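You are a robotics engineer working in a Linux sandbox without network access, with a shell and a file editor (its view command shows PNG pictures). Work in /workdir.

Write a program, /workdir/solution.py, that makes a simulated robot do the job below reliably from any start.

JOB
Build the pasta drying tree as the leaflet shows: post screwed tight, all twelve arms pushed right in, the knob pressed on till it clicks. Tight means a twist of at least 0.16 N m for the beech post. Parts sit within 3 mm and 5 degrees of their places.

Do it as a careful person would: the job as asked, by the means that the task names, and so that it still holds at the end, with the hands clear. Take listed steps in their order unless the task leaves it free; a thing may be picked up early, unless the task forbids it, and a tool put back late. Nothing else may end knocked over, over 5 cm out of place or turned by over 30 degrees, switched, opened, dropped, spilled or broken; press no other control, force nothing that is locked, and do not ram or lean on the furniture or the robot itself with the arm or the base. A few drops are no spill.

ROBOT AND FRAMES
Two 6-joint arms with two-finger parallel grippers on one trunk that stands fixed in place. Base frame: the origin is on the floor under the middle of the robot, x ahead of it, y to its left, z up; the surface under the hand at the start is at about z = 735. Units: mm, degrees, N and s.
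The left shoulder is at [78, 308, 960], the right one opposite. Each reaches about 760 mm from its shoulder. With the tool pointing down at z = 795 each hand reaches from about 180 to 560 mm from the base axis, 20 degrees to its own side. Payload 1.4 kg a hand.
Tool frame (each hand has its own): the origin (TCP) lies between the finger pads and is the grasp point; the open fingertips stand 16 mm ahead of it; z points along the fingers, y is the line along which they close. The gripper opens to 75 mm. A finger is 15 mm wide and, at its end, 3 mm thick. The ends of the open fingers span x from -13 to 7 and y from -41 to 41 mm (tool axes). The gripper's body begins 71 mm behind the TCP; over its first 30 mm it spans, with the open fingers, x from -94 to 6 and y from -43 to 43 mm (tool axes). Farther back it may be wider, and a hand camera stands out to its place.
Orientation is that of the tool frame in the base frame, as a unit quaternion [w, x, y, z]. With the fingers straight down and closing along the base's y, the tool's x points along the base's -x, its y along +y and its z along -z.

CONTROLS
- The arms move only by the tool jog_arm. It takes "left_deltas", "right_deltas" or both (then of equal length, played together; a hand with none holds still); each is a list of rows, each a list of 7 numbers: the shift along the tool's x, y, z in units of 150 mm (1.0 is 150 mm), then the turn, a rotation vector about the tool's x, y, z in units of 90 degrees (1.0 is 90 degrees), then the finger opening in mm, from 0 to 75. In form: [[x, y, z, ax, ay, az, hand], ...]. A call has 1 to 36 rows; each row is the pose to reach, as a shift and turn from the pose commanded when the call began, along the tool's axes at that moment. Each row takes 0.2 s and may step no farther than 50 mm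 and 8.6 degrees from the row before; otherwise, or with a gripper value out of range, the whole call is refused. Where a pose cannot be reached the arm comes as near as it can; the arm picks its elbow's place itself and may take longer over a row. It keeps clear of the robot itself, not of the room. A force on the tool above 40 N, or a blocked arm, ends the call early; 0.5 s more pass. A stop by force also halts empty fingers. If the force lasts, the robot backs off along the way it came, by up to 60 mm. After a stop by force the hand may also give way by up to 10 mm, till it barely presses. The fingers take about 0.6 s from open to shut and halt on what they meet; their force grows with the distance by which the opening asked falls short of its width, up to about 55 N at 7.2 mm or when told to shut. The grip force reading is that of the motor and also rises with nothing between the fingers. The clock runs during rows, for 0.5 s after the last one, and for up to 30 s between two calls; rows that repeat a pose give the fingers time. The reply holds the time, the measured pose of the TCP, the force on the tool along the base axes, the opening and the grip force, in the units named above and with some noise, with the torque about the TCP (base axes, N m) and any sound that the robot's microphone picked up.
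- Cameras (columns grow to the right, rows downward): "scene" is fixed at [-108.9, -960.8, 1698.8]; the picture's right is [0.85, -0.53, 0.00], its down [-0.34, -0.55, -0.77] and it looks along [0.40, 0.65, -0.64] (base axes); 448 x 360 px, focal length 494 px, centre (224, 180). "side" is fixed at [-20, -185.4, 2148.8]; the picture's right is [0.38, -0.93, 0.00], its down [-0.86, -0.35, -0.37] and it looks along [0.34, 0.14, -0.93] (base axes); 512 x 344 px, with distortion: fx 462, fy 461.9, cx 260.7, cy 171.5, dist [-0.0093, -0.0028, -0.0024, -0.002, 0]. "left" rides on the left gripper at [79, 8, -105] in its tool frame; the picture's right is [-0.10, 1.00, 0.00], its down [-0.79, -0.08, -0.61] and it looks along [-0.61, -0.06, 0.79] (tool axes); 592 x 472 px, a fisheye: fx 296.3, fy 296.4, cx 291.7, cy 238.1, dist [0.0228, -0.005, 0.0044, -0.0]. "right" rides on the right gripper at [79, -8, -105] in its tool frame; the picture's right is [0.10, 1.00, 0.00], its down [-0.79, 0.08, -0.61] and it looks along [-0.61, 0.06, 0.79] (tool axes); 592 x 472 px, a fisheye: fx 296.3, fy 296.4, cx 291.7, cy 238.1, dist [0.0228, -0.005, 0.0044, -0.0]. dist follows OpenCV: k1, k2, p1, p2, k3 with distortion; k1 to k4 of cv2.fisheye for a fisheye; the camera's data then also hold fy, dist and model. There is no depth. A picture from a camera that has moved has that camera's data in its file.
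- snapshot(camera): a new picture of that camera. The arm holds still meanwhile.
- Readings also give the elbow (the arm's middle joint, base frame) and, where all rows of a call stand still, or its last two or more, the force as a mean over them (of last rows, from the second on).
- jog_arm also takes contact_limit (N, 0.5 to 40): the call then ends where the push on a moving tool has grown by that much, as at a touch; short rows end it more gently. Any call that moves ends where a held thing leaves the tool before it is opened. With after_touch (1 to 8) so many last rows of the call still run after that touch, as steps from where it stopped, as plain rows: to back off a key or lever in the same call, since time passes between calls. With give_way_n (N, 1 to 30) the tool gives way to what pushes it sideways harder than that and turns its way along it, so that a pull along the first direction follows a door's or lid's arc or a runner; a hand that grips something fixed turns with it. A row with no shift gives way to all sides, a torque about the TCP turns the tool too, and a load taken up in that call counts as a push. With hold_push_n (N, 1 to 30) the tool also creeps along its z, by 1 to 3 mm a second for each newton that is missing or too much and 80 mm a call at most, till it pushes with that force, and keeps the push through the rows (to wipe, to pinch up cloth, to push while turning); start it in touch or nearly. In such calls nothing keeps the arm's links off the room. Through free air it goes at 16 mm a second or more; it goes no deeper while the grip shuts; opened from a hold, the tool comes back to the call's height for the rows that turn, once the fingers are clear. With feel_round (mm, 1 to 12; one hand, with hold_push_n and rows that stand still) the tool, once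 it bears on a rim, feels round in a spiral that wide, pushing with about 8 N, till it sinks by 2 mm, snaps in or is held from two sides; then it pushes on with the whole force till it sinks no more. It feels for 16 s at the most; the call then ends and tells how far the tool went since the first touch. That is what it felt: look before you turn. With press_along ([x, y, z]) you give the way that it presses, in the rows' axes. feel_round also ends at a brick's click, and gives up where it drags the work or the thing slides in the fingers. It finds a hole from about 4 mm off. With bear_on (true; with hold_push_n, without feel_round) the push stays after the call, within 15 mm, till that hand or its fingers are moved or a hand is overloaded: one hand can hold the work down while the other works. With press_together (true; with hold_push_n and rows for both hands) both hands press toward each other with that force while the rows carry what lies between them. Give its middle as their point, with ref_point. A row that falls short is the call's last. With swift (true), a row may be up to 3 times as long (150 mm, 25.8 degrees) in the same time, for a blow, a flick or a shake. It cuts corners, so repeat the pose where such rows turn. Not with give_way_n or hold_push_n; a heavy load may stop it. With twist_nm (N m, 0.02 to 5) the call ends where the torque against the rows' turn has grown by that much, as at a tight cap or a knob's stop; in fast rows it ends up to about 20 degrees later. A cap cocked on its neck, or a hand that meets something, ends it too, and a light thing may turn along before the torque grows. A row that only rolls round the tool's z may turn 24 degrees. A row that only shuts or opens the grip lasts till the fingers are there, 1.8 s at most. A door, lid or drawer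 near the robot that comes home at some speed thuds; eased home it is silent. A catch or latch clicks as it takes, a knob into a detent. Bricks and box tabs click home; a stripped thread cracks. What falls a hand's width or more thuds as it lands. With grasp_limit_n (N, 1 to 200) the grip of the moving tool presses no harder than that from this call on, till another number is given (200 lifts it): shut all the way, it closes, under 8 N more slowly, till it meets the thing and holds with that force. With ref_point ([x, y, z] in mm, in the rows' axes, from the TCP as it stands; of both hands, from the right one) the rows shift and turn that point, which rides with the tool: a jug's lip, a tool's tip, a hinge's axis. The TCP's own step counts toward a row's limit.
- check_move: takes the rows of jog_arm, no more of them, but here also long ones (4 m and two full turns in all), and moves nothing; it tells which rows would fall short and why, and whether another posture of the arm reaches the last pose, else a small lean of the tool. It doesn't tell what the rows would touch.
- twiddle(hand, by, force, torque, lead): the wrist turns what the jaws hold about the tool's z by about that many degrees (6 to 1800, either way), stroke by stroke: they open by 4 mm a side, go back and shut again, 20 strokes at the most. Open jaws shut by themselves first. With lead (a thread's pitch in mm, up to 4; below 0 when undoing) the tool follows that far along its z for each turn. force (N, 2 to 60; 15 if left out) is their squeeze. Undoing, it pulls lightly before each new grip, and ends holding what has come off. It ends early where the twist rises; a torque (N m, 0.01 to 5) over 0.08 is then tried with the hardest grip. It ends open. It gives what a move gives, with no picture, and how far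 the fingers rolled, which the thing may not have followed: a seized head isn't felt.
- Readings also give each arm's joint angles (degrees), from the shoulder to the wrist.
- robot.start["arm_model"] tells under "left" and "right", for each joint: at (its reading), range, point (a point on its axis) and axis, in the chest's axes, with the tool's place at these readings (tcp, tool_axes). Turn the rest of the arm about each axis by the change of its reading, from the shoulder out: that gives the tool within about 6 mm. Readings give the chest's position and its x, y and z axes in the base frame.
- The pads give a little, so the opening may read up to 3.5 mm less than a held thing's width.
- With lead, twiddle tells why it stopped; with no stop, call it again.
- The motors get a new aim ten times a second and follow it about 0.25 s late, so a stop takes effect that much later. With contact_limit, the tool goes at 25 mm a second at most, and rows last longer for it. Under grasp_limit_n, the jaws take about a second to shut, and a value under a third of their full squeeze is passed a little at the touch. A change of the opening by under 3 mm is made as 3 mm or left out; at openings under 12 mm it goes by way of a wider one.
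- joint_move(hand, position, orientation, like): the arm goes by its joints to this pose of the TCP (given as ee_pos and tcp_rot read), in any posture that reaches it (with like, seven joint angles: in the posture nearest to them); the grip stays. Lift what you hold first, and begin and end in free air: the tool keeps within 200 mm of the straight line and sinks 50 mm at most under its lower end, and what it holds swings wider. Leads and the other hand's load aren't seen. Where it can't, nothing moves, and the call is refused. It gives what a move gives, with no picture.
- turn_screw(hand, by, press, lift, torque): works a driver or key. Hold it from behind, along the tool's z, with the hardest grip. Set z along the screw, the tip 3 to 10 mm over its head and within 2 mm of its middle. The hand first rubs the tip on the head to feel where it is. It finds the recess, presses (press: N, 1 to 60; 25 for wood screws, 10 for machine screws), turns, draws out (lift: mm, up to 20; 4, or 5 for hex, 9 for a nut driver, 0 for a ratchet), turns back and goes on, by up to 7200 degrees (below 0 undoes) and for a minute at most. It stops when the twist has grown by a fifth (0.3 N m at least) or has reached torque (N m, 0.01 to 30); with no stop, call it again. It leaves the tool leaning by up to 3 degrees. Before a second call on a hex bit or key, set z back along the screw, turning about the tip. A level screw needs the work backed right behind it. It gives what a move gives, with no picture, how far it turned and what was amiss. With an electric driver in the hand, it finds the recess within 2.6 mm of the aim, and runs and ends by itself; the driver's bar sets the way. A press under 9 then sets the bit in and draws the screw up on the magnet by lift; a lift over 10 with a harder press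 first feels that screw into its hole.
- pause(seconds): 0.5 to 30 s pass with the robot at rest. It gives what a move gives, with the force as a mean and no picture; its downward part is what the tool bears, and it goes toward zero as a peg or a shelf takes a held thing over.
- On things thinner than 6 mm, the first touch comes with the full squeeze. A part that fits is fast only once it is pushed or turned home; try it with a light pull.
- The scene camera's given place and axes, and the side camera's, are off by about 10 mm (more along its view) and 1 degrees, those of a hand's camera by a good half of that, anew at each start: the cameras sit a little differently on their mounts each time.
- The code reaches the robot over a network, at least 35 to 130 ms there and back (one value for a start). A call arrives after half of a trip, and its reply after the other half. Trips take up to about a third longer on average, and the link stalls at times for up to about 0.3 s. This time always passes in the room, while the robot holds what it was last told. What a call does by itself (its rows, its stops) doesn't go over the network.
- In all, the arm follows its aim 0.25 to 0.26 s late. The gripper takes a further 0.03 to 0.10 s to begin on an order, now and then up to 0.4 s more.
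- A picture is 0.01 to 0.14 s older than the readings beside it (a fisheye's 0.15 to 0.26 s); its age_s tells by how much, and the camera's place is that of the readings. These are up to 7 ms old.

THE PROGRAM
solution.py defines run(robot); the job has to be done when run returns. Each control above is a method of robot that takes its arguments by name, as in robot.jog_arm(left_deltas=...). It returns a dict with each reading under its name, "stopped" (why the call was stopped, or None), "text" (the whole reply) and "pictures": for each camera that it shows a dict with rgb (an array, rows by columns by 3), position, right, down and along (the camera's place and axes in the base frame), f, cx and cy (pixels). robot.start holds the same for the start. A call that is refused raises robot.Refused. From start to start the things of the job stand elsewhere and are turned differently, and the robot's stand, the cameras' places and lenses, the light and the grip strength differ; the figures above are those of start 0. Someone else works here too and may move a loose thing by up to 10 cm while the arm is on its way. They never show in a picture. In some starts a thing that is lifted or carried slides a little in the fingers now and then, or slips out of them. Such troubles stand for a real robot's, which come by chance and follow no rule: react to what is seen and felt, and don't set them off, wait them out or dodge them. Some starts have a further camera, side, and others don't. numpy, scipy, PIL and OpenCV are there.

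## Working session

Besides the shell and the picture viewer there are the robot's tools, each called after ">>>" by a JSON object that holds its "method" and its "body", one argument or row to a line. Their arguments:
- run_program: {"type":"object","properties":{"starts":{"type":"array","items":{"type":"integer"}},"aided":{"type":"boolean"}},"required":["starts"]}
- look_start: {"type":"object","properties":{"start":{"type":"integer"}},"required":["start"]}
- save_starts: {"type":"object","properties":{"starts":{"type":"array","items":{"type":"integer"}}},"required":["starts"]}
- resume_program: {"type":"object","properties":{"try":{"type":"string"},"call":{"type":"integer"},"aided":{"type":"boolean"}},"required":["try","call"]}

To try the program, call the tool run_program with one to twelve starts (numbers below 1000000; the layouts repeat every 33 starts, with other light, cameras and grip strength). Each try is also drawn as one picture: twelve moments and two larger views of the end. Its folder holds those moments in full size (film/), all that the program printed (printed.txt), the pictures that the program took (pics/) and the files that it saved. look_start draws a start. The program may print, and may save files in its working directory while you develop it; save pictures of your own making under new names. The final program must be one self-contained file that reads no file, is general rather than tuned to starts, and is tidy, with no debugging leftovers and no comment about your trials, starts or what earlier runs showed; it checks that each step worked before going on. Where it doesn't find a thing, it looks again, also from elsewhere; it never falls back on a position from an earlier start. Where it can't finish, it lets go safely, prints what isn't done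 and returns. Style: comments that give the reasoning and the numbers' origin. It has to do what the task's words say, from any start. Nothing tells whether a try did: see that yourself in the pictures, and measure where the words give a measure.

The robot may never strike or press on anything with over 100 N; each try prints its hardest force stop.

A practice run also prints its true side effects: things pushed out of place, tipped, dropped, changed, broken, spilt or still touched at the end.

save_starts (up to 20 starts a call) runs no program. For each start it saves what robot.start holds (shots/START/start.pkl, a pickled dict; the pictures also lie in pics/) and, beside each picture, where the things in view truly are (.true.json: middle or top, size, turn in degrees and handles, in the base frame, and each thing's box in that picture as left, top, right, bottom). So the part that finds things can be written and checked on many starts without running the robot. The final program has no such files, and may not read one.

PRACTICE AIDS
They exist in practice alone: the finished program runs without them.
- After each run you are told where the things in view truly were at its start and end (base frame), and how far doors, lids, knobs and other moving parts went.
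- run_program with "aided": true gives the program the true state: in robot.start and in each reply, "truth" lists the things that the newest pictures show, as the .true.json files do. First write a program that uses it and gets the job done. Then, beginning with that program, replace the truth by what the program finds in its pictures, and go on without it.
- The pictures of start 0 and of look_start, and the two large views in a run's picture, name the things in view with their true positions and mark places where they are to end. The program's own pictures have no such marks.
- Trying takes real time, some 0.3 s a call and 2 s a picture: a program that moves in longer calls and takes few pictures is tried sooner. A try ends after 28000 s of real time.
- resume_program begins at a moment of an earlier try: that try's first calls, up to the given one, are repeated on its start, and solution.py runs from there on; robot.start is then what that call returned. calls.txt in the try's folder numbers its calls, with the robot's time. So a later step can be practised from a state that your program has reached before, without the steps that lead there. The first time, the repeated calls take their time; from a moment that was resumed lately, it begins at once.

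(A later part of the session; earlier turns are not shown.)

```bash
cd /workdir && cat src/p2_vision.py
```

```text
# ---------------------------------------------------------------- shapes

Solid = namedtuple("Solid", "colour a b r")     # a cylinder from a to b, or a ball where a == b


def upright(colour, low, high, r):
    return Solid(colour, low * Z, high * Z, r)


def hole_frame(level, half):
    """In the post's frame: origin on the post's axis, z out of the hole, x down the post."""
    return along(heading(HOLE_TURN * level + 180 * half), HOLE_Z[level] * Z, -Z)


def in_hole(level, half, depth=HOLE_DEPTH):
    """In the post's frame: an arm so deep in its hole, where it droops by its play."""
    return hole_frame(level, half) @ frame(spin(1, 2), (POST_R - depth) * Z)


FOOT = [upright("marble", 0, FOOT_RIM, FOOT_R)]
POST = [upright("wood", 0, POST_H, POST_R), upright("wood", POST_H, POST_H + SPIGOT_H, SPIGOT_R)]
DOWEL = [upright("wood", 0, DOWEL_L, DOWEL_R)]
KNOB = [upright("red", 0, COLLAR_H, COLLAR_R), upright("red", BALL_Z, BALL_Z, BALL_R)]
RACK = [Solid("wood", np.array([-DOWEL_L / 2, y, 0]), np.array([DOWEL_L / 2, y, 0]), DOWEL_R)
        for y in RACK_PITCH * (np.arange(6) - 2.5)]
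RACK_RAILS = [Solid(None, np.array([x, -112, -7]), np.array([x, 112, -7]), 7) for x in (-50, 50)]
STUD = [upright(None, FOOT_H, FOOT_H + STUD_H, STUD_R)]
TREE = POST + [upright("marble", -FOOT_H, FOOT_RIM - FOOT_H, FOOT_R)]   # in the post's frame
HOLES = [(level, half) for level in range(6) for half in (0, 1)]

# Outline of the open +y finger in the tool frame, as the hand camera sees it: inner edge, outer edge.
FINGER_EDGES = (
    np.array([[4.0, 37.4, 16.2], [-5.3, 37.5, 16.4], [-10.6, 37.6, 10.8], [-18.5, 37.6, 1.7],
              [-36.5, 38.8, -18.6], [-55.3, 40.1, -39.4]]),
    np.array([[6.0, 40.6, 13.7], [6.0, 41.8, 6.6], [6.0, 43.2, -1.6], [6.3, 44.8, -11.1],
              [6.5, 47.2, -17.6], [6.8, 52.9, -32.0], [7.0, 58.0, -44.9]]))
FINGER_TIP = np.array([6.1, 38.8, 15.9])

# Points of an outline: where they are, the way the outline runs, the way off the thing, its colour.
Outline = namedtuple("Outline", "points tangents normals colours")
COLOURS = ("wood", "marble", "red", "dark")


def stretch(colour, points, tangents, normals, keep=slice(None)):
    full = [np.broadcast_to(v, points.shape)[keep] for v in (points, tangents, normals)]
    return Outline(*full, np.full(len(full[0]), COLOURS.index(colour)))


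def solid_outline(solid, eye):
    """The outline of a solid seen from eye, with a point about every 4 pixels."""
    colour, a, b, r = solid
    step = to_segment(eye, a, b) / 75
    turn = np.linspace(0, 360, int(np.clip(2 * np.pi * r / step, 14, 90)), endpoint=False)
    length, sight = norm(b - a), eye - a
    if length == 0:
        ring = heading(turn) @ along(sight)[:3, :3].T
        k = r / norm(sight)
        normals = k * unit(sight) + np.sqrt(1 - k * k) * ring
        return [stretch(colour, a + r * normals, np.cross(ring, sight), normals)]
    axis, found = (b - a) / length, []
    ring = heading(turn) @ along(axis)[:3, :3].T
    for end, outward in ((a, -axis), (b, axis)):
        sight = unit(eye - end - r * ring)
        face, side = sight @ outward, dot(sight, ring)
        on_outline = (face * side < 0) & (abs(side) > 0.25 * np.sqrt(1 - face ** 2))
        rim = end + r * ring - BEVEL * np.where((abs(side) > abs(face))[:, None], ring, outward)
        found.append(stretch(colour, rim, np.cross(axis, ring), ring + outward, on_outline))
    across = eye - a - axis * dot(eye - a, axis)
    k = r / norm(across)
    if k < 0.9:
        run = np.linspace(3, length - 3, int(np.clip(length / step, 2, 30)))[:, None] * axis
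        for side in (1, -1):
            normal = k * unit(across) + side * np.sqrt(1 - k * k) * np.cross(axis, unit(across))
            found.append(stretch(colour, a + run + r * normal, axis, normal))
    return found


def hole_outline(hole, eye):
    """The mouth of a hole in the post's round side, where it faces the eye."""
    down, side, out = hole_frame(*hole)[:3, :3].T
    c, s = heading(np.arange(0, 360, 22.5))[:, :2].T[..., None]
    facing = DOWEL_R * s * side + np.sqrt(POST_R ** 2 - (DOWEL_R * s) ** 2) * out
    points = HOLE_Z[hole[0]] * Z + DOWEL_R * c * down + facing
    return stretch("wood", points, c * side - s * down, -c * down - s * side,
                   dot(unit(facing), unit(eye - points)) > 0.4)


def finger_outline():
    found = []
    for mirror in ([1, 1, 1], [1, -1, 1]):
        for edge, way in zip(FINGER_EDGES, (-Y, Y)):
            run = np.diff(edge * mirror, axis=0)
            found += [stretch("dark", edge[:-1] * mirror + t * run, run, way * mirror)
                      for t in (0.17, 0.5, 0.83)]
        found.append(stretch("dark", np.tile(FINGER_TIP * mirror, (3, 1)), Y, X + Z))
    return found


def hidden(eye, points, solids, grow):
    """Which points lie behind or inside one of the solids, grown by so many mm."""
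    if not solids:
        return np.zeros(len(points), bool)
    a, b, r = (np.array([s[i] for s in solids]) for i in (1, 2, 3))
    axis, length, start, ray = unit(b - a), norm(b - a), eye - a, points - eye
    start_along, ray_along = dot(start, axis), ray @ axis.T + 1e-9
    A = dot(ray, ray)[:, None] - ray_along ** 2 + 1e-9
    B = ray @ start.T - ray_along * start_along
    root = B * B - A * (dot(start, start) - start_along ** 2 - (r + grow) ** 2)
    half = np.sqrt(np.maximum(root, 0))
    ends = np.where(length > 0, grow, 1.0)
    t0, t1 = (-ends - start_along) / ray_along, (length + ends - start_along) / ray_along
    enter = np.maximum(np.maximum((-B - half) / A, np.minimum(t0, t1)), 0)
    leave = np.minimum(np.minimum((-B + half) / A, np.maximum(t0, t1)), 1)
    return (leave > enter).any(1)


class Thing:
    """A rigid part. Its pose is in the base frame, or in the tool frame of the arm that holds it."""

    def __init__(self, name, solids, slot=None, frame_=(), width=0.0, weight=0.0):
        self.name, self.solids, self.slot = name, list(solids), slot
        self.width, self.weight = width, weight     # mm where it is gripped, and kg
        self.frame = list(frame_)               # solids that are in the way, but not fitted to pictures
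        self.pose, self.holder, self.holes = None, None, []
        self.fast = False                       # whether it stays where it is when it is let go
        self.freedom = np.ones(6)               # how it moves when it is disturbed

    def world(self):
        return self.holder.tool() @ self.pose if self.holder else self.pose

    def solids_at(self, pose, frames=False):
        return [Solid(s.colour, carry(pose, s.a), carry(pose, s.b), s.r)
                for s in self.solids + self.frame * frames]

    def outline(self, pose, eye, others=()):
        """The visible outline in the base frame; without solids the thing is the open fingers."""
        local = carry(inv(pose), eye)
        found = [part for s in self.solids for part in solid_outline(s, local)]
        found += [hole_outline(hole, local) for hole in self.holes]
        points, tangents, normals, colours = map(np.concatenate, zip(*(found or finger_outline())))
        keep = ~hidden(local, points, self.solids, -BEVEL) & ~hidden(local, points, self.frame, 2)
        points = carry(pose, points)
        keep &= ~hidden(eye, points, others, 0.5)
        R = pose[:3, :3].T
        return Outline(points[keep], unit(tangents[keep]) @ R, unit(normals[keep]) @ R, colours[keep])


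# ---------------------------------------------------------------- pictures

def sample(image, uv):
    uv = np.asarray(uv, np.float32)
    if uv.size == 0:
        return np.zeros(uv.shape[:-1] + image.shape[2:], np.float32)
    values = cv2.remap(image, uv.reshape(len(uv), -1, 2), None, cv2.INTER_LINEAR)
    return values.reshape(uv.shape[:-1] + image.shape[2:])


class View:
    """One picture of a hand camera, with maps of how much each pixel looks like each material."""

    def __init__(self, arm, picture):
        self.arm, self.rgb = arm, np.asarray(picture["rgb"], np.float32)
        self.focal = np.array([picture["f"], picture["fy"]])
        self.centre, self.dist = np.array([picture["cx"], picture["cy"]]), picture["dist"]
        axes = np.column_stack([picture[k] for k in ("right", "down", "along")])
        self.q = arm.heed(frame(axes, picture["position"]) @ inv(arm.mount))
        self.classify()

    def classify(self):
        """Colours are taken relative to the table's green, which cancels cast and exposure."""
        r, g, b = cv2.split(np.log(cv2.GaussianBlur(self.rgb, (0, 0), 0.6) + 4))
        red, blue = r - g, b - g
        if self.arm.green is None:
            table = ((red + blue < -0.28) & (red < -0.04) & (blue < 0)) & (g > 3.5)
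            self.arm.green = np.median([red[table], blue[table], g[table]], axis=1)
        red, blue = red - self.arm.green[0], blue - self.arm.green[1]
        self.table = (ramp(abs(red + 0.02), 0.15, 0.11) * ramp(abs(blue), 0.13, 0.09)).astype(np.float32)
        sure = (abs(red) < 0.05) & (abs(blue) < 0.04)
        light = g - (np.median(g[sure]) if sure.mean() > 0.03 else self.arm.green[2])
        # Against the green, (red, blue) is (0.23, 0.13) for anything grey, (0.45, -0.15) for beech,
        # beyond (0.55, -0.2) and darker for the racks, and (1.3, 0) for the knob.
        grey = ramp(red - blue, 0.36, 0.26) * ramp(red + blue, 0.14, 0.24)
        wood = (ramp(red - blue, 0.3, 0.42) * ramp(red, 0.16, 0.26) * ramp(red, 0.85, 0.72)
                * ramp(light - 2.5 * (red - 0.5), -0.35, -0.1))
        self.maps = np.dstack([wood, grey * ramp(light, -0.7, -0.4), ramp(red + 0.5 * blue, 0.62, 0.8),
                               ramp(light, -0.1, -0.5)]).astype(np.float32)
        self.soft = cv2.GaussianBlur(self.maps, (0, 0), 2)
        self.light = light.astype(np.float32)
        # Left out: the black grippers, and the picture's border and dark corners.
        rows, columns = np.indices(g.shape)
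        blind = (grey > 0.3) & (light < -0.3) | (light < -1.6)
        blind = cv2.morphologyEx(blind.astype(np.uint8), cv2.MORPH_OPEN, np.ones((5, 5)))
        blind |= np.hypot(columns - self.centre[0], rows - self.centre[1]) > 1.08 * self.focal[0]
        self.clear = 1 - cv2.dilate(blind, np.ones((5, 5)), borderValue=1).astype(np.float32)

    def camera(self):
        return self.arm.camera(self.q)

    def project(self, camera, points):
        """Pixels of points in the base frame, by OpenCV's fisheye model."""
        local = (points - place(camera)) @ camera[:3, :3]
        off = norm(local[..., :2]) + 1e-9
        t = np.minimum(np.arctan2(off, local[..., 2]), 1.5)
        bent = t * np.polyval(list(self.dist[::-1]) + [1], t * t)
        return self.centre + self.focal * local[..., :2] * (bent / off)[..., None]

    def trace(self, camera, outline):
        """An outline's pixels, and its normals in the picture."""
        uv = self.project(camera, outline.points)
        run = unit(self.project(camera, outline.points + 0.1 * outline.tangents) - uv)
        normals = run[:, ::-1] * [1, -1]
        off = self.project(camera, outline.points + 0.1 * outline.normals) - uv
        return uv, normals * np.sign(dot(off, normals))[:, None]

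    def share(self, maps, uv, colours):
        """How much each pixel is of its point's colour; uv has one row for each point."""
        return sample(maps, uv)[np.arange(len(uv)), ..., colours]

    def edges(self, uv, normals, colours, reach):
        """How far along each normal the colour ends, to a fraction of a pixel, and whether it does."""
        steps = np.arange(-reach - 3, reach + 3.1, 0.5)
        line = uv[:, None] + steps[:, None] * normals[:, None]
        profile = cv2.GaussianBlur(sample(self.rgb, line), (7, 1), 1.2)
        slope = norm(profile[:, 2:] - profile[:, :-2])
        inside, light = self.share(self.maps, line, colours), sample(self.light, line)
        before, peak, after = slope[:, 3:-5], slope[:, 4:-4], slope[:, 5:-3]
        # Beech also ends at a step to something darker, the fingers at one to something lighter.
        drop = (light[:, :-10] - light[:, 10:]) * np.array([1, 0, 0, -1])[colours][:, None]
        ends = (inside[:, :-10] > 0.4) & ((inside[:, 10:] < 0.4) | (drop > 0.35))
        score = peak * (ends & (peak >= before) & (peak >= after) & (peak > 5))
        best = (score * np.exp(-0.5 * (steps[5:-5] / reach) ** 2)).argmax(1)
        a, b, c, found = (v[np.arange(len(uv)), best] for v in (before, peak, after, score))
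        return steps[5:-5][best] + 0.25 * (a - c) / np.minimum(a - 2 * b + c, -1e-6), found > 0

    def likeness(self, thing, pose):
        """Summed over the outline: the thing's colour just inside, less that just outside."""
        camera = self.camera()
        outline = thing.outline(pose, place(camera))
        uv, normals = self.trace(camera, outline)
        inner, outer = (self.share(self.soft, uv + k * normals, outline.colours) for k in (-2.5, 2.5))
        return (sample(self.clear, uv) * (inner - outer - 0.2)).sum()


# ---------------------------------------------------------------- estimation

# An arm's errors. Means and spreads are those found by fitting this model to pictures of the racks.
OFFSET, WANDER, SAG, BASE, MOUNT, BIAS = (slice(a, b) for a, b in
                                          ((0, 6), (6, 12), (12, 17), (17, 23), (23, 29), (29, 30)))
ERRORS = 30
WANDER_SPREAD = np.array([0.1, 0.08, 0.1, 0.15, 0.2, 0.2])
WANDER_RANGE = 40.0                             # joint travel over which the wander is forgotten
ERROR_MEAN = np.r_[0, 0.3, 0.1, np.zeros(9), 0.03, 0.03, 0.5, 0.9, -0.6, 0, 0, 0, 0, -1, np.zeros(8)]
ERROR_SPREAD = np.r_[0.7, 0.7, 0.6, 2.6, 1.8, 3.0,          # joint offsets
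                     WANDER_SPREAD,                         # what changes from posture to posture
                     0.03, 0.04, 0.2, 0.3, 0.5,             # sag of joints 2 to 6 per N m
                     20, 20, 20, 0.15, 0.3, 0.1,            # the shoulder's shift and tilt
                     3.5, 3.5, 7.0, 0.35, 0.35, 0.35,       # the camera's on its mount
                     0.3]                                   # pixels by which blur moves an edge
TRUE_AT = np.array([430.0, 300, 820])           # pointing down here, a hand's place reads true to 1 mm
GEAR_PLAY = np.array([0.09, 0.02, 0.0, 0.01, 0.03, 0.04])
PICTURE_SPREAD = np.array([0.15, 0.15, 0.15, 0.05, 0.05, 0.05, 0.12])   # anew with each picture
SURPRISE = 30.0                                 # squared deviations beyond which a fit is doubted
EDGE_SPREAD, EDGE_COUNT = 0.35, 40              # pixels; neighbours err alike, so few count in full


def lever(axes, points, centre):
    """Twists at centre (one a column) for a degree about each axis through its point."""
    return np.vstack([np.cross(axes, centre - points).T * RAD, axes.T])


def mover(pose, centre):
    """Twists at centre for shifts along, and turns about, the axes of a pose."""
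    axes = pose[:3, :3]
    return np.hstack([np.vstack([axes, np.zeros((3, 3))]), lever(axes.T, place(pose), centre)])
< truncated lines 277-379 >
...rows = slice(thing.slot, thing.slot + 6)
        S = self.influence(view, thing, place(thing.pose))[:6] * np.array([[1, 1, 0, 0, 0, 1]]).T
        S[:, rows] = 0
        F = np.eye(len(self.P))
        F[rows] -= S
        self.P = F @ self.P @ F.T

    def solids(self, without=(), frames=False):
        return [s for t in self.things if t.pose is not None and t not in without
                for s in t.solids_at(t.world(), frames)]

    def drift(self, arm, q):
        """What a picture told about the wander fades as the joints move on."""
        kept = 0.97 * arm.memory(q)
        rows = arm.slot + np.arange(ERRORS)[WANDER]
        arm.error[WANDER] *= kept
        self.P[rows] *= kept
        self.P[:, rows] *= kept
        self.P[rows, rows] += (1 - kept ** 2) * WANDER_SPREAD ** 2
        arm.seen_at = q

    def influence(self, view, thing, centre):
        """How the states move a thing against the camera (six rows) and its edges (the seventh)."""
        arm, S = view.arm, np.zeros((7, len(self.P)))
        own = S[:, arm.slot:arm.slot + ERRORS]
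        own[:6] -= arm.influence(view.q, centre)
        own[:6, MOUNT] -= mover(view.camera(), centre)
        own[6, BIAS] = thing.slot is not None
        axes = np.eye(3)
        if thing.holder:
            q = view.q if thing.holder is arm else thing.holder.q
            S[:6, thing.holder.slot:thing.holder.slot + ERRORS] += thing.holder.influence(q, centre)
            axes = thing.holder.tool(q)[:3, :3]
        if thing.slot is not None:
            S[:6, thing.slot:thing.slot + 6] = np.kron(np.eye(2), axes)
        return S

    @staticmethod
    def pixel_moves(view, camera, points, centre):
        """How each point's pixel moves with a twist at centre: points x 2 x 6."""
        uv = view.project(camera, points)
        by_shift = np.stack([view.project(camera, points + 0.1 * e) - uv for e in (X, Y, Z)], -1) / 0.1
        return np.concatenate([by_shift, np.cross((points - centre)[:, None], by_shift) * RAD], -1)

    def search(self, view, camera, outline, centre, C):
        """Among twists drawn from the covariance C, the one that lays the outline best on its colour."""
        uv, normals = view.trace(camera, outline)
        J = self.pixel_moves(view, camera, outline.points, centre)
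        root, best = np.linalg.cholesky(C), np.zeros(6)
        pixels = np.sqrt(np.median(((J @ root) ** 2).sum((1, 2))))
        scale = 1.4
        while scale * pixels > 1.5:
            draws = best + scale * self.random.normal(size=(500, 6)) * (np.arange(500) > 0)[:, None]
            moved = uv[:, None] + np.swapaxes(J @ root @ draws.T, 1, 2)
            inner, outer = (view.share(view.soft, moved + k * normals[:, None], outline.colours)
                            for k in (-3, 3))
            best = draws[((inner - outer).mean(0) - 0.004 * dot(draws, draws)).argmax()]
            scale *= 0.45
        return root @ best

    def see(self, view, thing, least=0.5, doubt=True):
        """Fits a thing's outline to a picture and learns from it if at least that share fits.

        Returns the share that fits, or None where too little of the thing is in view.
        """
        arm, camera = view.arm, view.camera()
        pose = arm.tool(view.q) @ thing.pose if thing.holder is arm else thing.world()
        centre, eye = place(pose), place(camera)
        if thing.solids and max(s.r for s in thing.solids) * view.focal[0] < 3.3 * norm(centre - eye):
            return None
        others = self.solids([thing], frames=True) if thing.solids else []
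        S = self.influence(view, thing, centre)
        C = S @ self.P @ S.T + np.diag(PICTURE_SPREAD ** 2 + np.r_[[norm(centre - eye) / 1000] * 3, 0, 0, 0, 0] ** 2)
        bias = arm.error[BIAS][0] if thing.solids else 0
        change = np.zeros(7)
        for reach in (None, 4, 3, 2, 2):
            outline = thing.outline(nudged(pose, change), eye, others)
            uv, normals = view.trace(camera, outline)
            shown = sample(view.clear, uv - (2 if thing.solids else -5) * normals) > 0.9
            if thing.solids:
                shown &= sample(view.clear, uv + normals) > 0.9
            if shown.sum() < 14:
                return None
            outline, uv, normals = Outline(*(v[shown] for v in outline)), uv[shown], normals[shown]
            if reach is None:
                change[:6] = self.search(view, camera, outline, centre, C[:6, :6])
                continue
            offsets, found = view.edges(uv, normals, outline.colours, reach)
            moves = self.pixel_moves(view, camera, outline.points, centre + change[:3])
            J = np.c_[np.einsum("ni,nij->nj", normals, moves), np.ones(len(uv))]
            wanted = offsets - bias + J[:, :6] @ change[:6]
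            for tolerance in (reach / 2, reach / 4, reach / 4):
                weights = found / (1 + ((wanted - J @ change) / tolerance) ** 2)
                weights *= min(1, EDGE_COUNT / (found.sum() + 1)) / EDGE_SPREAD ** 2
                H = J.T @ (J * weights[:, None])
                damp = np.linalg.inv(np.eye(7) + H @ C)
                pull = damp @ J.T @ (weights * wanted)
                change = C @ pull
        fits = found & (abs(wanted - J @ change) < 1)
        blended = (view.share(view.maps, uv + 2.5 * normals, outline.colours) > 0.4) & ~found
        blended &= view.share(view.maps, uv - 2.5 * normals, outline.colours) > 0.4
        share = fits.sum() / max(14, len(uv) - 0.7 * blended.sum())
        dbg_see(view, thing, uv, fits, share, change, pull @ change, wanted - J @ change)  #D
        if pull @ change > SURPRISE:
            # Rather than bend the arms' model to it, suppose that the thing has moved.
            if not (doubt and thing.solids and share > 0.6):
                return 0.0
            self.loosen(thing, thing.freedom * (1 + norm(change[:3]) + norm(change[3:6])))
            return self.see(view, thing, least, doubt=False)
        if share >= least and fits.sum() >= 10:
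            K = self.P @ S.T
            self.P -= K @ damp @ H @ K.T
            self.P = (self.P + self.P.T) / 2
            self.correct(K @ pull)
        return share

    def correct(self, change):
        for arm in self.arms:
            arm.error += change[arm.slot:arm.slot + ERRORS]
        for thing in self.things:
            if thing.pose is not None:
                thing.pose = nudged(thing.pose, change[thing.slot:thing.slot + 6])

    def see_fingers(self, view):
        """The open fingers show how the camera sits on its mount."""
        fingers = Thing("fingers", [])
        fingers.pose, fingers.holder = frame(), view.arm
        return self.see(view, fingers)


# ---------------------------------------------------------------- finding things

CELL = 3.0                                      # the maps from above cover what the arms can reach
GRID = np.stack(np.meshgrid(np.arange(120, 780, CELL), np.arange(-690, 690, CELL), [0.0],
                            indexing="ij"), -1)[:, :, 0]


def from_above(views, height, known=()):
    """Maps of the colours, and of bare table, on a level plane, as seen past the known solids."""
    total, weight = 0, 1e-3
    for view in views:
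        camera = view.camera()
        uv = view.project(camera, GRID + height * Z)
        slant = unit(place(camera) - GRID - height * Z)[..., 2]
        w = sample(view.clear, uv) * np.maximum(slant, 0) ** 2
        w *= ~hidden(place(camera), (GRID + height * Z).reshape(-1, 3), known, 2.5).reshape(w.shape)
        total = total + w[..., None] * np.dstack([sample(view.maps, uv), sample(view.table, uv)])
        weight = weight + w
    return dict(zip(COLOURS + ("table",), np.moveaxis(np.float32(total / weight[..., None]), -1, 0)))


def patch(radius):
    """Offsets of the cells of a square patch."""
    steps = CELL * np.arange(-round(radius / CELL), round(radius / CELL) + 1)
    return np.stack(np.meshgrid(steps, steps, [0.0], indexing="ij"), -1)[:, :, 0]


def mean_over(image, mask):
    return cv2.filter2D(np.float32(image), -1, np.float32(mask / mask.sum()),
                        borderType=cv2.BORDER_CONSTANT)


def ring(inner, outer):
    return (norm(patch(outer)) >= inner) & (norm(patch(outer)) <= outer)


def peak(score):
    at = np.unravel_index(score.argmax(), score.shape)
    return score[at], GRID[at]


def find_bars(image, length, radius, offsets=(0,)):
    """Best match of parallel bars with nothing beside them: its score, middle and azimuth."""
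    cells, best = patch(np.hypot(length / 2, max(offsets)) + 2 * radius + 8), (-1,)
    for angle in np.arange(-90, 90, 4):
        lengthwise, across, _ = np.moveaxis(cells @ spin(2, angle), -1, 0)
        off = abs(across[..., None] - np.array(offsets)).min(-1)
        bars = (abs(lengthwise) < length / 2) & (off < radius)
        beside = (abs(lengthwise) < length / 2 + 14) & (off < radius + 14) & ~bars
        kernel = np.float32(bars / bars.sum() - beside / beside.sum())
        score, at = peak(cv2.filter2D(image, -1, kernel, borderType=cv2.BORDER_CONSTANT))
        best = max(best, (score, at, angle), key=lambda found: found[0])
    return best


def covered(solids, margin):
    """The cells under these solids."""
    return np.any([np.zeros(GRID.shape[:2], bool)] + [
        to_segment(GRID, s.a * [1, 1, 0], s.b * [1, 1, 0]) < s.r + margin for s in solids], 0)


def guess_rack(views, side):
    """The rack on one side, from the single picture that shows it best; and that picture."""
    found = []
    for view in views:
        wood = from_above([view], TABLE + RACK_H)["wood"] * (side * GRID[..., 1] > -30)
        found.append(find_bars(wood, DOWEL_L, DOWEL_R, [s.a[1] for s in RACK]) + (view,))
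    score, at, angle, view = max(found, key=lambda f: f[0])
    dbg("rack", side, [round(f[0], 2) for f in found], at, angle)  #D
    return (frame(spin(2, angle), at + (TABLE + RACK_H) * Z) if score > 0.3 else None), view


def guess_foot(views):
    """A white disc with little white round it, which tells it from the leaflet and the floor."""
    maps = from_above(views, TABLE + FOOT_RIM)
    around = ring(FOOT_R + 12, FOOT_R + 30)
    score, at = peak(mean_over(maps["marble"], ring(0, FOOT_R)) - mean_over(maps["marble"], around)
                     + 0.3 * mean_over(maps["table"], around))
    dbg("foot", score, at)  #D
    return [frame(p=at + TABLE * Z)] if score > 0.55 else []


def guess_knob(views):
    """Red on bare table (the leaflet has red on white); it stands or lies any way round."""
    maps = from_above(views, TABLE + BALL_R)
    score, at = peak(mean_over(maps["red"], ring(0, BALL_R))
                     * ramp(mean_over(maps["table"], ring(28, 46)), 0.1, 0.4))
    dbg("knob", score, at)  #D
    if score < 0.3:
        return []
    cells = maps["red"] * (norm(GRID - at) < 35)
    at = (GRID * cells[..., None]).sum((0, 1)) / cells.sum() + TABLE * Z
    sink = (BALL_R - COLLAR_R) / BALL_Z
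    ways = [unit(heading(a) + sink * Z) for a in range(0, 360, 20)]
    return ([frame(p=at + step) for step in 2 * patch(3).reshape(-1, 3)]
            + [along(way, at + COLLAR_R * Z - 22 * way * [1, 1, 0]) for way in ways])


def guess_post(views, known):
    """A thick bar of beech that lies (at times propped up at one end), or stands on its holder."""
    guesses, free = [], ~covered(known, 4)
    score, at, angle = find_bars(from_above(views, TABLE + POST_R + 4)["wood"] * free, POST_H, POST_R)
    dbg("post lying", score, at, angle)  #D
    if score > 0.3:
        for rise in (0, -0.045, 0.045, -0.09, 0.09):
            way = unit(heading(angle) + rise * Z)
            guesses.append(along(way, at + (TABLE + POST_R + abs(rise) * POST_H / 2) * Z - way * POST_H / 2))
    slices = [from_above(views, TABLE + h) for h in (40, 100, 160, 220)]
    score, at = peak(np.mean([mean_over(s["wood"], ring(0, POST_R - 4)) for s in slices], 0) * free)
    dbg("post standing", score, at)  #D
    if score > 0.4:
        guesses.append(frame(p=at + (TABLE + 12) * Z))
    return guesses


def guess_dowel(views, known):
    """A thin bar of beech that no known thing explains: on the table, on a rack, or aslant."""
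    score, at, angle, height = max((find_bars(from_above(views, TABLE + h, known)["wood"], DOWEL_L, DOWEL_R) + (h,)
                                    for h in (DOWEL_R, RACK_H + 4)), key=lambda found: found[0])
    dbg("stray", score, at, angle, height)  #D
    ways = [unit(heading(angle + turn) + rise * Z) for turn in (-3, 0, 3) for rise in np.linspace(-0.24, 0.24, 9)]
    return [along(way, at + (TABLE + h) * Z - way * DOWEL_L / 2 + aside * heading(angle + 90))
            for way in ways for h in (DOWEL_R, 14, RACK_H, 32) for aside in (-3, 0, 3)
            if h - abs(way[2]) * DOWEL_L / 2 > 2 and score > 0.2]


def veins(view, centre):
    """The marble's fine pattern on rings round the post, a column for every 2 degrees; 0 where hidden."""
    points = centre + np.arange(30, 69, 2)[:, None, None] * heading(np.arange(0, 360, 2))
    uv = view.project(view.camera(), points)
    shown = cv2.erode(np.float32(sample(view.soft, uv)[..., 1] > 0.6), np.ones((3, 5)))
    light = sample(view.light, uv) * shown
    around = cv2.blur(light, (15, 5)) / (cv2.blur(shown, (15, 5)) + 1e-6)
    return np.clip(light - around, -0.12, 0.12) * shown


def turn_between(before, after):
    """The angle by which one pattern of veins is turned against another."""
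    match = np.fft.irfft((np.fft.rfft(before).conj() * np.fft.rfft(after)).sum(0))
    dbg("veins", wrap(2.0 * match.argmax()), match.max() / np.sqrt((before ** 2).sum() * (after ** 2).sum()), np.sort(match)[-12] / match.max(), match[0] / match.max())  #D
    return wrap(2.0 * match.argmax())


def turned_to_holes(views, pose, holes, may_flip):
    """The post's pose turned about its axis, or end for end, to put the holes on the dark spots."""
    flip = frame(spin(0, 180), POST_H * Z)
    poses = np.array([pose @ end @ frame(spin(2, angle), slide * Z) for end in (frame(), flip)[:1 + may_flip]
                      for slide in (0, -4, 4) for angle in range(0, 360, 4)])
    ways = np.array([hole_frame(*hole)[:3, 2] for hole in holes])
    mouths = POST_R * ways + HOLE_Z[[level for level, _ in holes]][:, None] * Z
    score = 0
    for view in views:
        camera = view.camera()
        below, middle, above = (view.project(camera, carry(poses, mouths + dz * Z)) for dz in (-11, 0, 11))
        facing = dot(ways @ np.swapaxes(poses[:, :3, :3], 1, 2), unit(place(camera) - carry(poses, mouths)))
        darker = np.minimum(sample(view.light, below), sample(view.light, above)) - sample(view.light, middle)
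        wood = np.minimum(sample(view.maps, below), sample(view.maps, above))[..., 0]
        score = score + (ramp(facing, 0.3, 0.6) * wood * (np.clip(darker, 0, 0.6) - 0.1)).sum(1)
    dbg("holes", score.max(), score.reshape(-1, 270).max(1))  #D
    return poses[score.argmax()], score.max()
```

```bash
cd /workdir && sed -n 274,382p src/p2_vision.py
```

```text
    """Twists at centre for shifts along, and turns about, the axes of a pose."""
    axes = pose[:3, :3]
    return np.hstack([np.vstack([axes, np.zeros((3, 3))]), lever(axes.T, place(pose), centre)])


class Arm:
    """One arm: what it reads, what it was told, and where it truly is."""

    def __init__(self, name, slot):
        self.name, self.slot, self.side = name, slot, 1 if name == "left" else -1
        # The camera's nominal place on the tool, from the task text.
        mirror = np.array([1, self.side, 1])
        self.mount = along([-0.609, -0.0596, 0.791] * mirror, [79.1, 7.8, -104.5] * mirror,
                           [-0.0973, 0.9953, 0] * mirror * self.side)
        self.error, self.green, self.seen_at = ERROR_MEAN.copy(), None, np.zeros(6)
        self.read = self.q = self.told = self.force = self.torque = None
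        self.width = self.grip = 75.0
        self.load = 0.0
        self.trust = 30                         # how many readings in free air the told pose is worth

    def heed(self, pose):
        """Takes a reading of the tool's pose. The links trail the motors by the gears' play."""
        self.read = joints_for(self.side, pose)
        self.q = np.clip(self.read if self.q is None else self.q, self.read - GEAR_PLAY, self.read + GEAR_PLAY)
        return self.q

    def memory(self, q):
        return np.exp(-norm(q - self.seen_at) / WANDER_RANGE)

    def bend(self, q):
        """True joint angles less the read ones."""
        sag = np.r_[0, self.error[SAG]] * weight_torques(*chain(self.side, q), self.load)
        return self.error[OFFSET] + self.memory(q) * self.error[WANDER] + sag

    def base(self):
        shift, tilt = self.error[BASE].reshape(2, 3)
        return shifted(swung(frame(), SHOULDER * [1, self.side, 1], tilt), shift)

    def tool(self, q=None):
        q = self.q if q is None else q
        return self.base() @ chain(self.side, q + self.bend(q))[0]

    def camera(self, q=None):
        return self.tool(q) @ self.mount @ nudged(frame(), self.error[MOUNT])

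    def reading_for(self, T):
        """The joint readings at which the tool truly is at T."""
        q = joints_for(self.side, inv(self.base()) @ T)
        return q - self.bend(q - self.bend(q))

    def rough_reading_for(self, T):
        """The same for many poses at once, without the sag."""
        return joints_for(self.side, inv(self.base()) @ T) - self.error[OFFSET]

    def influence(self, q, centre):
        """The tool's twist at centre for a unit of each error."""
        tool, points, axes = chain(self.side, q + self.bend(q))
        joints = lever(axes @ self.base()[:3, :3].T, carry(self.base(), points), centre)
        S = np.zeros((6, ERRORS))
        S[:, OFFSET] = S[:, WANDER] = joints
        S[:, SAG] = (joints * weight_torques(tool, points, axes, self.load))[:, 1:]
        S[:, BASE] = mover(frame(p=SHOULDER * [1, self.side, 1]), centre)
        return S


class Tracker:
    """The Kalman filter over the arms' errors and the things' poses."""

    def __init__(self):
        self.arms = [Arm("left", 0), Arm("right", ERRORS)]
        self.things = []
        self.P = np.diag(np.tile(ERROR_SPREAD, 2) ** 2)
        self.random = np.random.default_rng(0)
        for arm in self.arms:
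            at = TRUE_AT * [1, arm.side, 1]
            q, S = joints_for(arm.side, frame(TOOL_DOWN, at)), np.zeros((3, 2 * ERRORS))
            S[:, arm.slot:arm.slot + ERRORS] = arm.influence(q, at)[:3]
            S[:, arm.slot:arm.slot + ERRORS][:, WANDER] = 0
            gain = self.P @ S.T @ np.linalg.inv(S @ self.P @ S.T + np.eye(3))
            self.P -= gain @ S @ self.P
            self.correct(gain @ (at - place(arm.tool(q))))

    def add(self, name, solids, frame_=(), **sizes):
        thing = Thing(name, solids, len(self.P), frame_, **sizes)
        self.things.append(thing)
        self.P = np.pad(self.P, (0, 6))
        return thing

    def put(self, thing, pose, spread, holder=None):
        """Gives a thing a new pose; spread is that of its shifts and turns in the base frame."""
        rows = slice(thing.slot, thing.slot + 6)
        self.P[rows] = self.P[:, rows] = 0
        thing.pose, thing.holder = (inv(holder.tool()) @ pose if holder else pose), holder
        thing.freedom = np.asarray(spread) / max(spread)
        self.loosen(thing, spread)

    def loosen(self, thing, spread, axes=np.eye(3)):
        """Allows for the thing having moved by about so much, along and about these axes."""
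        if thing.holder:
            axes = thing.holder.tool()[:3, :3].T @ axes
        M = np.kron(np.eye(2), axes) * spread
        self.P[thing.slot:thing.slot + 6, thing.slot:thing.slot + 6] += M @ M.T

    def tie(self, thing, view):
        """A thing found in one picture shares that picture's errors in place and azimuth."""
        rows = slice(thing.slot, thing.slot + 6)
        S = self.influence(view, thing, place(thing.pose))[:6] * np.array([[1, 1, 0, 0, 0, 1]]).T
        S[:, rows] = 0
        F = np.eye(len(self.P))
```

```bash
cd /workdir && cat src/p3_motion.py
```

```text
# ---------------------------------------------------------------- moving

# The hand as balls (x, y, z, radius) in the tool frame: a finger from its inner face, then the rest.
FINGER_BALLS = np.array([[3, 1.5, 13, 3], [-4, 1.5, 13, 3], [0, 3, 1, 5], [-15, 3, 0, 5], [0, 5, -15, 6],
                         [-15, 5, -15, 6], [-30, 5, -17, 6], [-4, 9, -35, 10], [-25, 9, -35, 10],
                         [-46, 8, -36, 9], [-8, 13, -56, 14], [-37, 13, -56, 14], [-64, 11, -58, 12]])
BODY_BALLS = np.array([[x, y, -92, 22] for x in (-15, -44, -73) for y in (-23, 23)]
                      + [[-88, y, -77, 8] for y in (-35, 0, 35)]
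                      + [[-44, 0, -128, 44], [-44, 0, -166, 48], [79, 0, -105, 20], [52, 0, -118, 14],
                         [22, 0, -130, 16]])
SIGHT_BALLS = np.array([[55, 0, -50, 3], [35, 0, 0, 3]])  # the camera's view of what lies before the fingers
# Where check_move finds the robot itself: the slab that carries the arms, and round each upper arm.
SLAB_MIDDLE, SLAB_HALF, UPPER_ARM_R = 832 * Z, np.array([178.0, 443, 35]), 58.0
CLUTTER_H = 13.0                                # the post's holder, the only low thing not tracked
LEAFLET_H = 290.0
TRAVEL, BRISK, STEADY, GENTLE = 70.0, 40.0, 20.0, 6.0   # mm a row of 0.2 s; a degree counts as 5 mm
# From the lag behind the told pose: degrees that each joint gives per N m, and that friction holds it back.
GIVE = np.array([0.17, 0.15, 0.33, 3.0, 3.6, 5.7])
STICTION = np.array([0.04, 0.15, 0.1, 0.2, 0.3, 0.3])


def pointing(azimuth_, pitch, roll=0.0):
    """Tool axes for fingers that point down, raised by pitch towards this azimuth."""
    return spin(2, azimuth_) @ spin(1, -np.asarray(pitch)) @ TOOL_DOWN @ spin(2, roll)


def backed(T, by):
    return T @ frame(p=-np.multiply.outer(by, Z))


def combinations(*values):
    return [v.ravel() for v in np.meshgrid(*values, indexing="ij")]


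def cell_of(points):
    index = np.rint((points[..., :2] - GRID[0, 0, :2]) / CELL).astype(int)
    return tuple(np.moveaxis(np.clip(index, 0, np.array(GRID.shape[:2]) - 1), -1, 0))


def distance_to(cells):
    return CELL * cv2.distanceTransform(np.uint8(~cells), cv2.DIST_L2, 5)


def paced(path, pace):
    """Rows along a dense joint path, each of at most pace, easing in and out."""
    tools = chain(1, path)[0]
    steps = np.maximum(norm(np.diff(place(tools), axis=0)), 5 * np.maximum(
        norm(rotvec(tools[1:, :3, :3] @ np.swapaxes(tools[:-1, :3, :3], 1, 2))),
        1.2 * abs(np.diff(path, axis=0)).max(1)))
    run = np.r_[0, np.cumsum(steps + 1e-6)]
    count = int(np.ceil(run[-1] / pace + (1.4 if pace > GENTLE else 0)))
    sizes = np.minimum(np.minimum(np.arange(1, count + 1) * 0.55, np.arange(count, 0, -1) * 0.45), 1)
    at = run[-1] * (np.cumsum(sizes) / sizes.sum() if pace > GENTLE else np.arange(1, count + 1) / count)
    return np.column_stack([np.interp(at, run, joint) for joint in path.T])


def through(stations, count=16):
    return np.vstack([np.linspace(a, b, count) for a, b in zip(stations, stations[1:])])


def pushing(arm, path, force):
    """The joint path told so far beyond itself that the tool, held to it, exerts this force."""
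    tool, points, axes = chain(arm.side, path)
    return path + GIVE * dot(axes, np.cross(place(tool)[..., None, :] - points,
                                            np.asarray(force)[..., None, :])) / 1000


class Rig(Tracker):
    """The robot's two arms among the things: moves in true space, and pictures."""

    def __init__(self, robot):
        super().__init__()
        self.robot = robot
        self.clutter = self.leaflet = np.full(GRID.shape[:2], 1e3)     # distances seen from above
        self.variety = 0.0                      # grows after mishaps, so that plans do not repeat
        self.stopped, self.heard = None, ""
        self.note(robot.start)
        for arm in self.arms:
            arm.told = arm.read

    def other(self, arm):
        return self.arms[arm is self.arms[0]]

    def held(self, arm):
        return [t for t in self.things if t.holder is arm]

    def note(self, reply):
        for arm in self.arms:
            if arm.name + "_ee_pos" in reply:
                w, x, y, z = reply[arm.name + "_tcp_rot"]
                arm.heed(frame(Rotation.from_quat([x, y, z, w]).as_matrix(), reply[arm.name + "_ee_pos"]))
                arm.width = reply[arm.name + "_gripper_width"]
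                arm.force, arm.torque = (np.array(reply[arm.name + k]) for k in ("_force", "_wrist_torque"))
        return reply

    # ---- room

    def hand_balls(self, arm, width=None, load=True):
        """Balls in the tool frame that cover the hand and what it holds."""
        finger = FINGER_BALLS + [0, (max(arm.grip, arm.width) if width is None else width) / 2, 0, 0]
        hand = [finger, finger * [1, -1, 1, 1], BODY_BALLS]
        for thing in self.held(arm) if load else []:
            for _, a, b, r in thing.solids_at(thing.pose):
                run = np.linspace(a, b, 2 + int(norm(b - a) / 15))
                inset = np.clip(np.minimum(norm(run - a), norm(run - b)), 0.7 * r, r) if norm(b - a) else r
                hand.append(np.c_[run, inset * np.ones(len(run))])
        return np.vstack(hand)

    @staticmethod
    def true_balls(arm, q, hand, rough=False):
        """Centres and radii of the hand's balls and of some along the forearm, for each joint pose."""
        tool, points, _ = chain(arm.side, q + (arm.error[OFFSET] if rough else arm.bend(q.mean(0))))
        links = [points[:, 3] + t * (points[:, k] - points[:, 3]) for k, t in ((4, 0.5), (2, 0), (2, 0.25), (2, 0.5))]
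        centres = np.concatenate([carry(tool, hand[:, :3]), np.stack(links, 1)], 1)
        return carry(arm.base(), centres), np.r_[hand[:, 3], 48, 48, 40, 40]

    @staticmethod
    def own_room(arm, q, hand):
        """The hand's distance to the robot itself, by the readings, as the robot judges it."""
        tool, points, _ = chain(arm.side, q)
        hand = np.vstack([hand, SIGHT_BALLS])
        centres = carry(tool, hand[:, :3])
        outside = abs(centres - SLAB_MIDDLE) - SLAB_HALF
        slab = norm(np.maximum(outside, 0)) + np.minimum(outside.max(-1), 0)
        way, off = unit(points[:, 2:3] - points[:, 1:2]), centres - points[:, 1:2]
        link = norm(off - np.clip(dot(off, way), -90, UPPER_ARM)[..., None] * way) - UPPER_ARM_R
        return (np.minimum(slab, link) - hand[:, 3]).min(1)

    def clearance(self, arm, q, without=(), width=None, load=True, partner=None, rough=False):
        """For each joint pose, the least distance to the table, the things and the robot.

        The other arm counts at the joint poses given as partner, else where it is.
        """
        hand, other = self.hand_balls(arm, width, load), self.other(arm)
        centres, radii = self.true_balls(arm, q, hand, rough)
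        height, cells = centres[..., 2] - TABLE, cell_of(centres)
        room = np.minimum.reduce([height, np.maximum(self.clutter[cells], height - CLUTTER_H),
                                  np.maximum(self.leaflet[cells], height - LEAFLET_H)])
        low, high = centres.min((0, 1)) - 110, centres.max((0, 1)) + 110
        for _, a, b, r in self.solids(list(without) + self.held(arm), frames=True):
            if (np.maximum(a, b) + r < low).any() or (np.minimum(a, b) - r > high).any():
                continue
            length, off = norm(b - a), centres - a
            if length:
                run = off @ unit(b - a)
                side = np.sqrt(np.maximum(np.einsum("...i,...i", off, off) - run ** 2, 0)) - r
                end = abs(run - length / 2) - length / 2
                room = np.minimum(room, np.where(np.minimum(side, end) > 0, np.hypot(side, end), np.maximum(side, end)))
            else:
                room = np.minimum(room, norm(off) - r)
        for theirs in [other.told] if partner is None else partner:
            middles, sizes = self.true_balls(other, theirs[None], self.hand_balls(other, load=False))
            # The robot keeps a wide berth between one arm's links and anything of the other.
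            links = [np.arange(len(r)) >= len(r) - 4 for r in (radii, sizes)]
            apart = cdist(centres.reshape(-1, 3), middles[0]).reshape(room.shape + (-1,)) - sizes
            room = np.minimum(room, (apart - np.where(np.logical_or.outer(*links), 42, 10)).min(-1))
        return np.minimum((room - radii).min(1), self.own_room(arm, q, hand))

    def ease(self, arm, tools, without, width, backs=(0,)):
        """How comfortably an empty hand takes these poses, also backed off; -inf where it cannot."""
        q = np.array([arm.rough_reading_for(backed(tools, by)) for by in backs])
        slack = leeway(q).min(0)
        score, good = np.full(slack.shape, -np.inf), slack > 4
        if good.any():
            room = np.min([self.clearance(arm, at[good], without, width, False, (), True) for at in q], 0)
            score[good] = np.where(room > -1, np.minimum(slack[good], 20) + 4 * np.minimum(room, 6), -np.inf)
        return score + self.variety * self.random.normal(size=score.shape)

    def route(self, arm, goal, berth):
        """A clear joint path: straight if it can be, else by the nearest of many random stations."""
        start = arm.told
        ends = self.clearance(arm, np.array([start, goal]))
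        spread = np.array([18, 16, 18, 25, 20, 25])
        tries = [[start, goal]]
        for size in np.linspace(0.3, 2, 300):
            t = np.sort(self.random.beta(0.7, 0.7, (1 + len(tries) % 3, 1)), 0)
            lean = spread * self.random.normal(size=(len(t), 6)) - [4, 12, 8, 0, 0, 0]
            stations = start + t * (goal - start) + size * (0.15 + 3.4 * t * (1 - t)) * lean
            tries.append([start, *np.clip(stations, LOWEST + [4, 4, 22, 4, 10, 4], HIGHEST - 4), goal])
        best = (-np.inf, None)
        for stations in tries:
            path = through(stations, 40 // (len(stations) - 1))
            # The berth is for cut corners and lag; near the ends only what they have is asked.
            run = np.r_[0, np.cumsum(norm(np.diff(path, axis=0)))]
            wanted = np.minimum(berth, np.minimum(ends[0] + run / 2, ends[1] + (run[-1] - run) / 2) - 2)
            spare = (self.clearance(arm, path) - wanted).min()
            if spare >= 0:
                return path
            best = max(best, (spare, path), key=lambda found: found[0])
        dbg("route short by", best[0], ends)  #D
        if best[0] < 8 - berth:
            raise Mishap(f"no clear way for the {arm.name} arm")
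        return best[1]

    def arc(self, arm, begin, centre, angle, shift=(0, 0, 0)):
        """The joint path of the true tool from a pose round an upright axis."""
        return np.array([arm.reading_for(shifted(swung(begin, centre, t * angle * Z), t * np.asarray(shift)))
                         for t in np.linspace(0, 1, 2 + int(abs(angle) / 5))])

    def line(self, arm, goal, start=None, relative=False):
        """The joint path of a straight move of the true tool.

        With relative, the way from the measured pose is added to the told one, so that whatever
        friction and load hold the arm back by stays allowed for.
        """
        first = arm.q if relative else arm.told if start is None else start
        begin = arm.tool(first)
        twist = gap(begin, goal)
        count = 2 + int(max(norm(twist[:3]) / 25, norm(twist[3:]) / 10))
        path = np.array([arm.reading_for(nudged(begin, t * twist)) for t in np.linspace(0, 1, count)])
        return path + (arm.told - arm.q if relative else 0)

    def within_reach(self, arm, path, width=None):
        """A joint path, cut short where it nears a joint's stop or the robot itself."""
        path = through(path, 4)
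        room = np.minimum(leeway(path) - 1, self.own_room(arm, path, self.hand_balls(arm, width)))
        return path[:np.argmax(np.r_[room, -np.inf] < min(0, room[0] - 2))]

    # ---- calls

    def play(self, moves, **options):
        """Runs rows of joint readings with their openings, {arm: [(q, grip), ...]}; False if cut short."""
        moves = {arm: rows for arm, rows in moves.items() if rows}
        length, done = max(map(len, moves.values()), default=0), 0
        moves = {arm: rows + rows[-1:] * (length - len(rows)) for arm, rows in moves.items()}
        while done < length:
            deltas, count, swift = {}, min(36, length - done), False
            for arm, rows in moves.items():
                tools = chain(arm.side, [arm.told] + [q for q, _ in rows[done:done + count]])[0]
                local = inv(tools[0]) @ tools[1:]
                turns, steps = rotvec(local[:, :3, :3]), inv(tools[:-1]) @ tools[1:]
                count = min(count, 1 + np.argmax(np.r_[norm(turns)[:-1] > 150, True]))
                swift |= norm(place(steps)).max() > 49 or norm(rotvec(steps[:, :3, :3])).max() > 8.4
                deltas[arm] = np.c_[place(local) / 150, turns / 90, [g for _, g in rows[done:done + len(local)]]]
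            reply = self.note(self.robot.jog_arm(
                **{arm.name + "_deltas": rows[:count].tolist() for arm, rows in deltas.items()},
                **options, **({"swift": True} if swift else {})))
            done += count
            self.stopped = reply["stopped"]
            self.heard += str(reply.get("heard") or "")
            cut = self.stopped or any("out of reach" in key or "as far as" in key for key in reply)
            for arm, rows in moves.items():
                arm.told, arm.grip = rows[done - 1]
            for arm in self.arms if cut else []:    # both are then commanded to where they were
                arm.told, arm.trust = arm.read, 0
            dbg_play(self, moves, reply, count, options)  #D
            for arm in self.arms:
                if self.held(arm) and arm.width < 0.6 * self.held(arm)[0].width:
                    raise Mishap(f"the {self.held(arm)[0].name} slipped out of the {arm.name} hand")
            if cut:
                return False
        return True

    def catch_up(self, arms):
        """After a stop the commanded pose is only roughly known; readings in free air tell it anew."""
        for arm in arms:
            if not arm.load:
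                arm.trust += 1
                arm.told = arm.told + (arm.read - arm.told) / arm.trust

    @staticmethod
    def rows(arm, path, pace, grip=None):
        return [(q, arm.grip if grip is None else grip) for q in paced(path, pace)]

    def still(self, arm, count=1, grip=None):
        return [(arm.told, arm.grip if grip is None else grip)] * count

    def travel(self, goals, grip=None, berth=20):
        """Takes arms to joint readings by clear ways, empty hands with this opening.

        Where the robot finds a way too near itself, the arms go one at a time and wider.
        """
        moves = {arm: self.rows(arm, self.route(arm, q, berth), TRAVEL, None if self.held(arm) else grip)
                 for arm, q in goals.items()}
        if self.play({arm: rows + rows[-1:] for arm, rows in moves.items()}):
            return self.catch_up(goals)
        if self.stopped or berth > 40:
            raise Mishap("an arm was stopped on its way")
        for arm, q in goals.items():
            self.travel({arm: q}, grip, berth + 20)

    def glide(self, goals, pace=STEADY, relative=False, grip=None, **options):
        """Straight moves to true tool poses."""
        moves = {arm: self.rows(arm, self.line(arm, T, relative=relative), pace, grip)
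                 for arm, T in goals.items()}
        return self.play({arm: rows + rows[-1:] for arm, rows in moves.items()}, **options)

    def settle(self, goals, within=0.7):
        """Small moves till the measured poses are the wanted ones, whatever friction holds back."""
        for _ in range(3):
            off = {arm: gap(arm.tool(), T) for arm, T in goals.items()}
            late = {arm: T for arm, T in goals.items()      # friction reads up to 10 N; more is a touch
                    if norm(off[arm] * [1, 1, 1, 1.5, 1.5, 1.5]) > within and norm(arm.force) < 10}
            if not late or not self.glide(late, GENTLE, relative=True):
                break

    def squeeze(self, openings, **options):
        """Opens or shuts the fingers; such a row lasts till they are there."""
        self.play({arm: self.still(arm, 2, grip) for arm, grip in openings.items()}, **options)

    def picture(self, arm):
        view = View(arm, self.robot.snapshot(camera=arm.name)["pictures"][arm.name])
        self.drift(arm, view.q)
        return view

    def look(self, arm, *things):
        """A picture, and how well each of these things fits it. Only the first may have moved far."""
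        view = self.picture(arm)
        return view, [self.see(view, thing, doubt=thing is things[0]) for thing in things]

    def viewpoint(self, arm, target, back, unlike=(), partner=None):
        """Joint readings that point the hand at a target from a free side, across these azimuths."""
        turn, pitch, roll = combinations(np.arange(-180, 180, 15), (25, 40, 55, 70), (0, -40, 40, -80, 80))
        tools = backed(frame(pointing(turn, pitch, roll), target), back)
        q = arm.rough_reading_for(tools)
        cost = (norm(q - arm.told) / 12 + abs(roll) / 8 + abs(pitch - 50) / 3 + 2 * np.maximum(0, 15 - leeway(q))
                + sum(weight * np.cos((turn - angle) * RAD) ** 6 for angle, weight in unlike))
        good = np.flatnonzero(leeway(q) > 5)
        room = self.clearance(arm, q[good], width=75, partner=partner) if len(good) else np.zeros(1)
        if room.max() < 12:
            raise Mishap(f"no place for the {arm.name} camera")
        best = good[np.argmin(cost[good] + np.where(room > 12, np.maximum(0, 35 - room), np.inf))]
        dbg("viewpoint", turn[best], pitch[best], roll[best], cost[best], unlike)  #D
        return arm.reading_for(tools[best])
```

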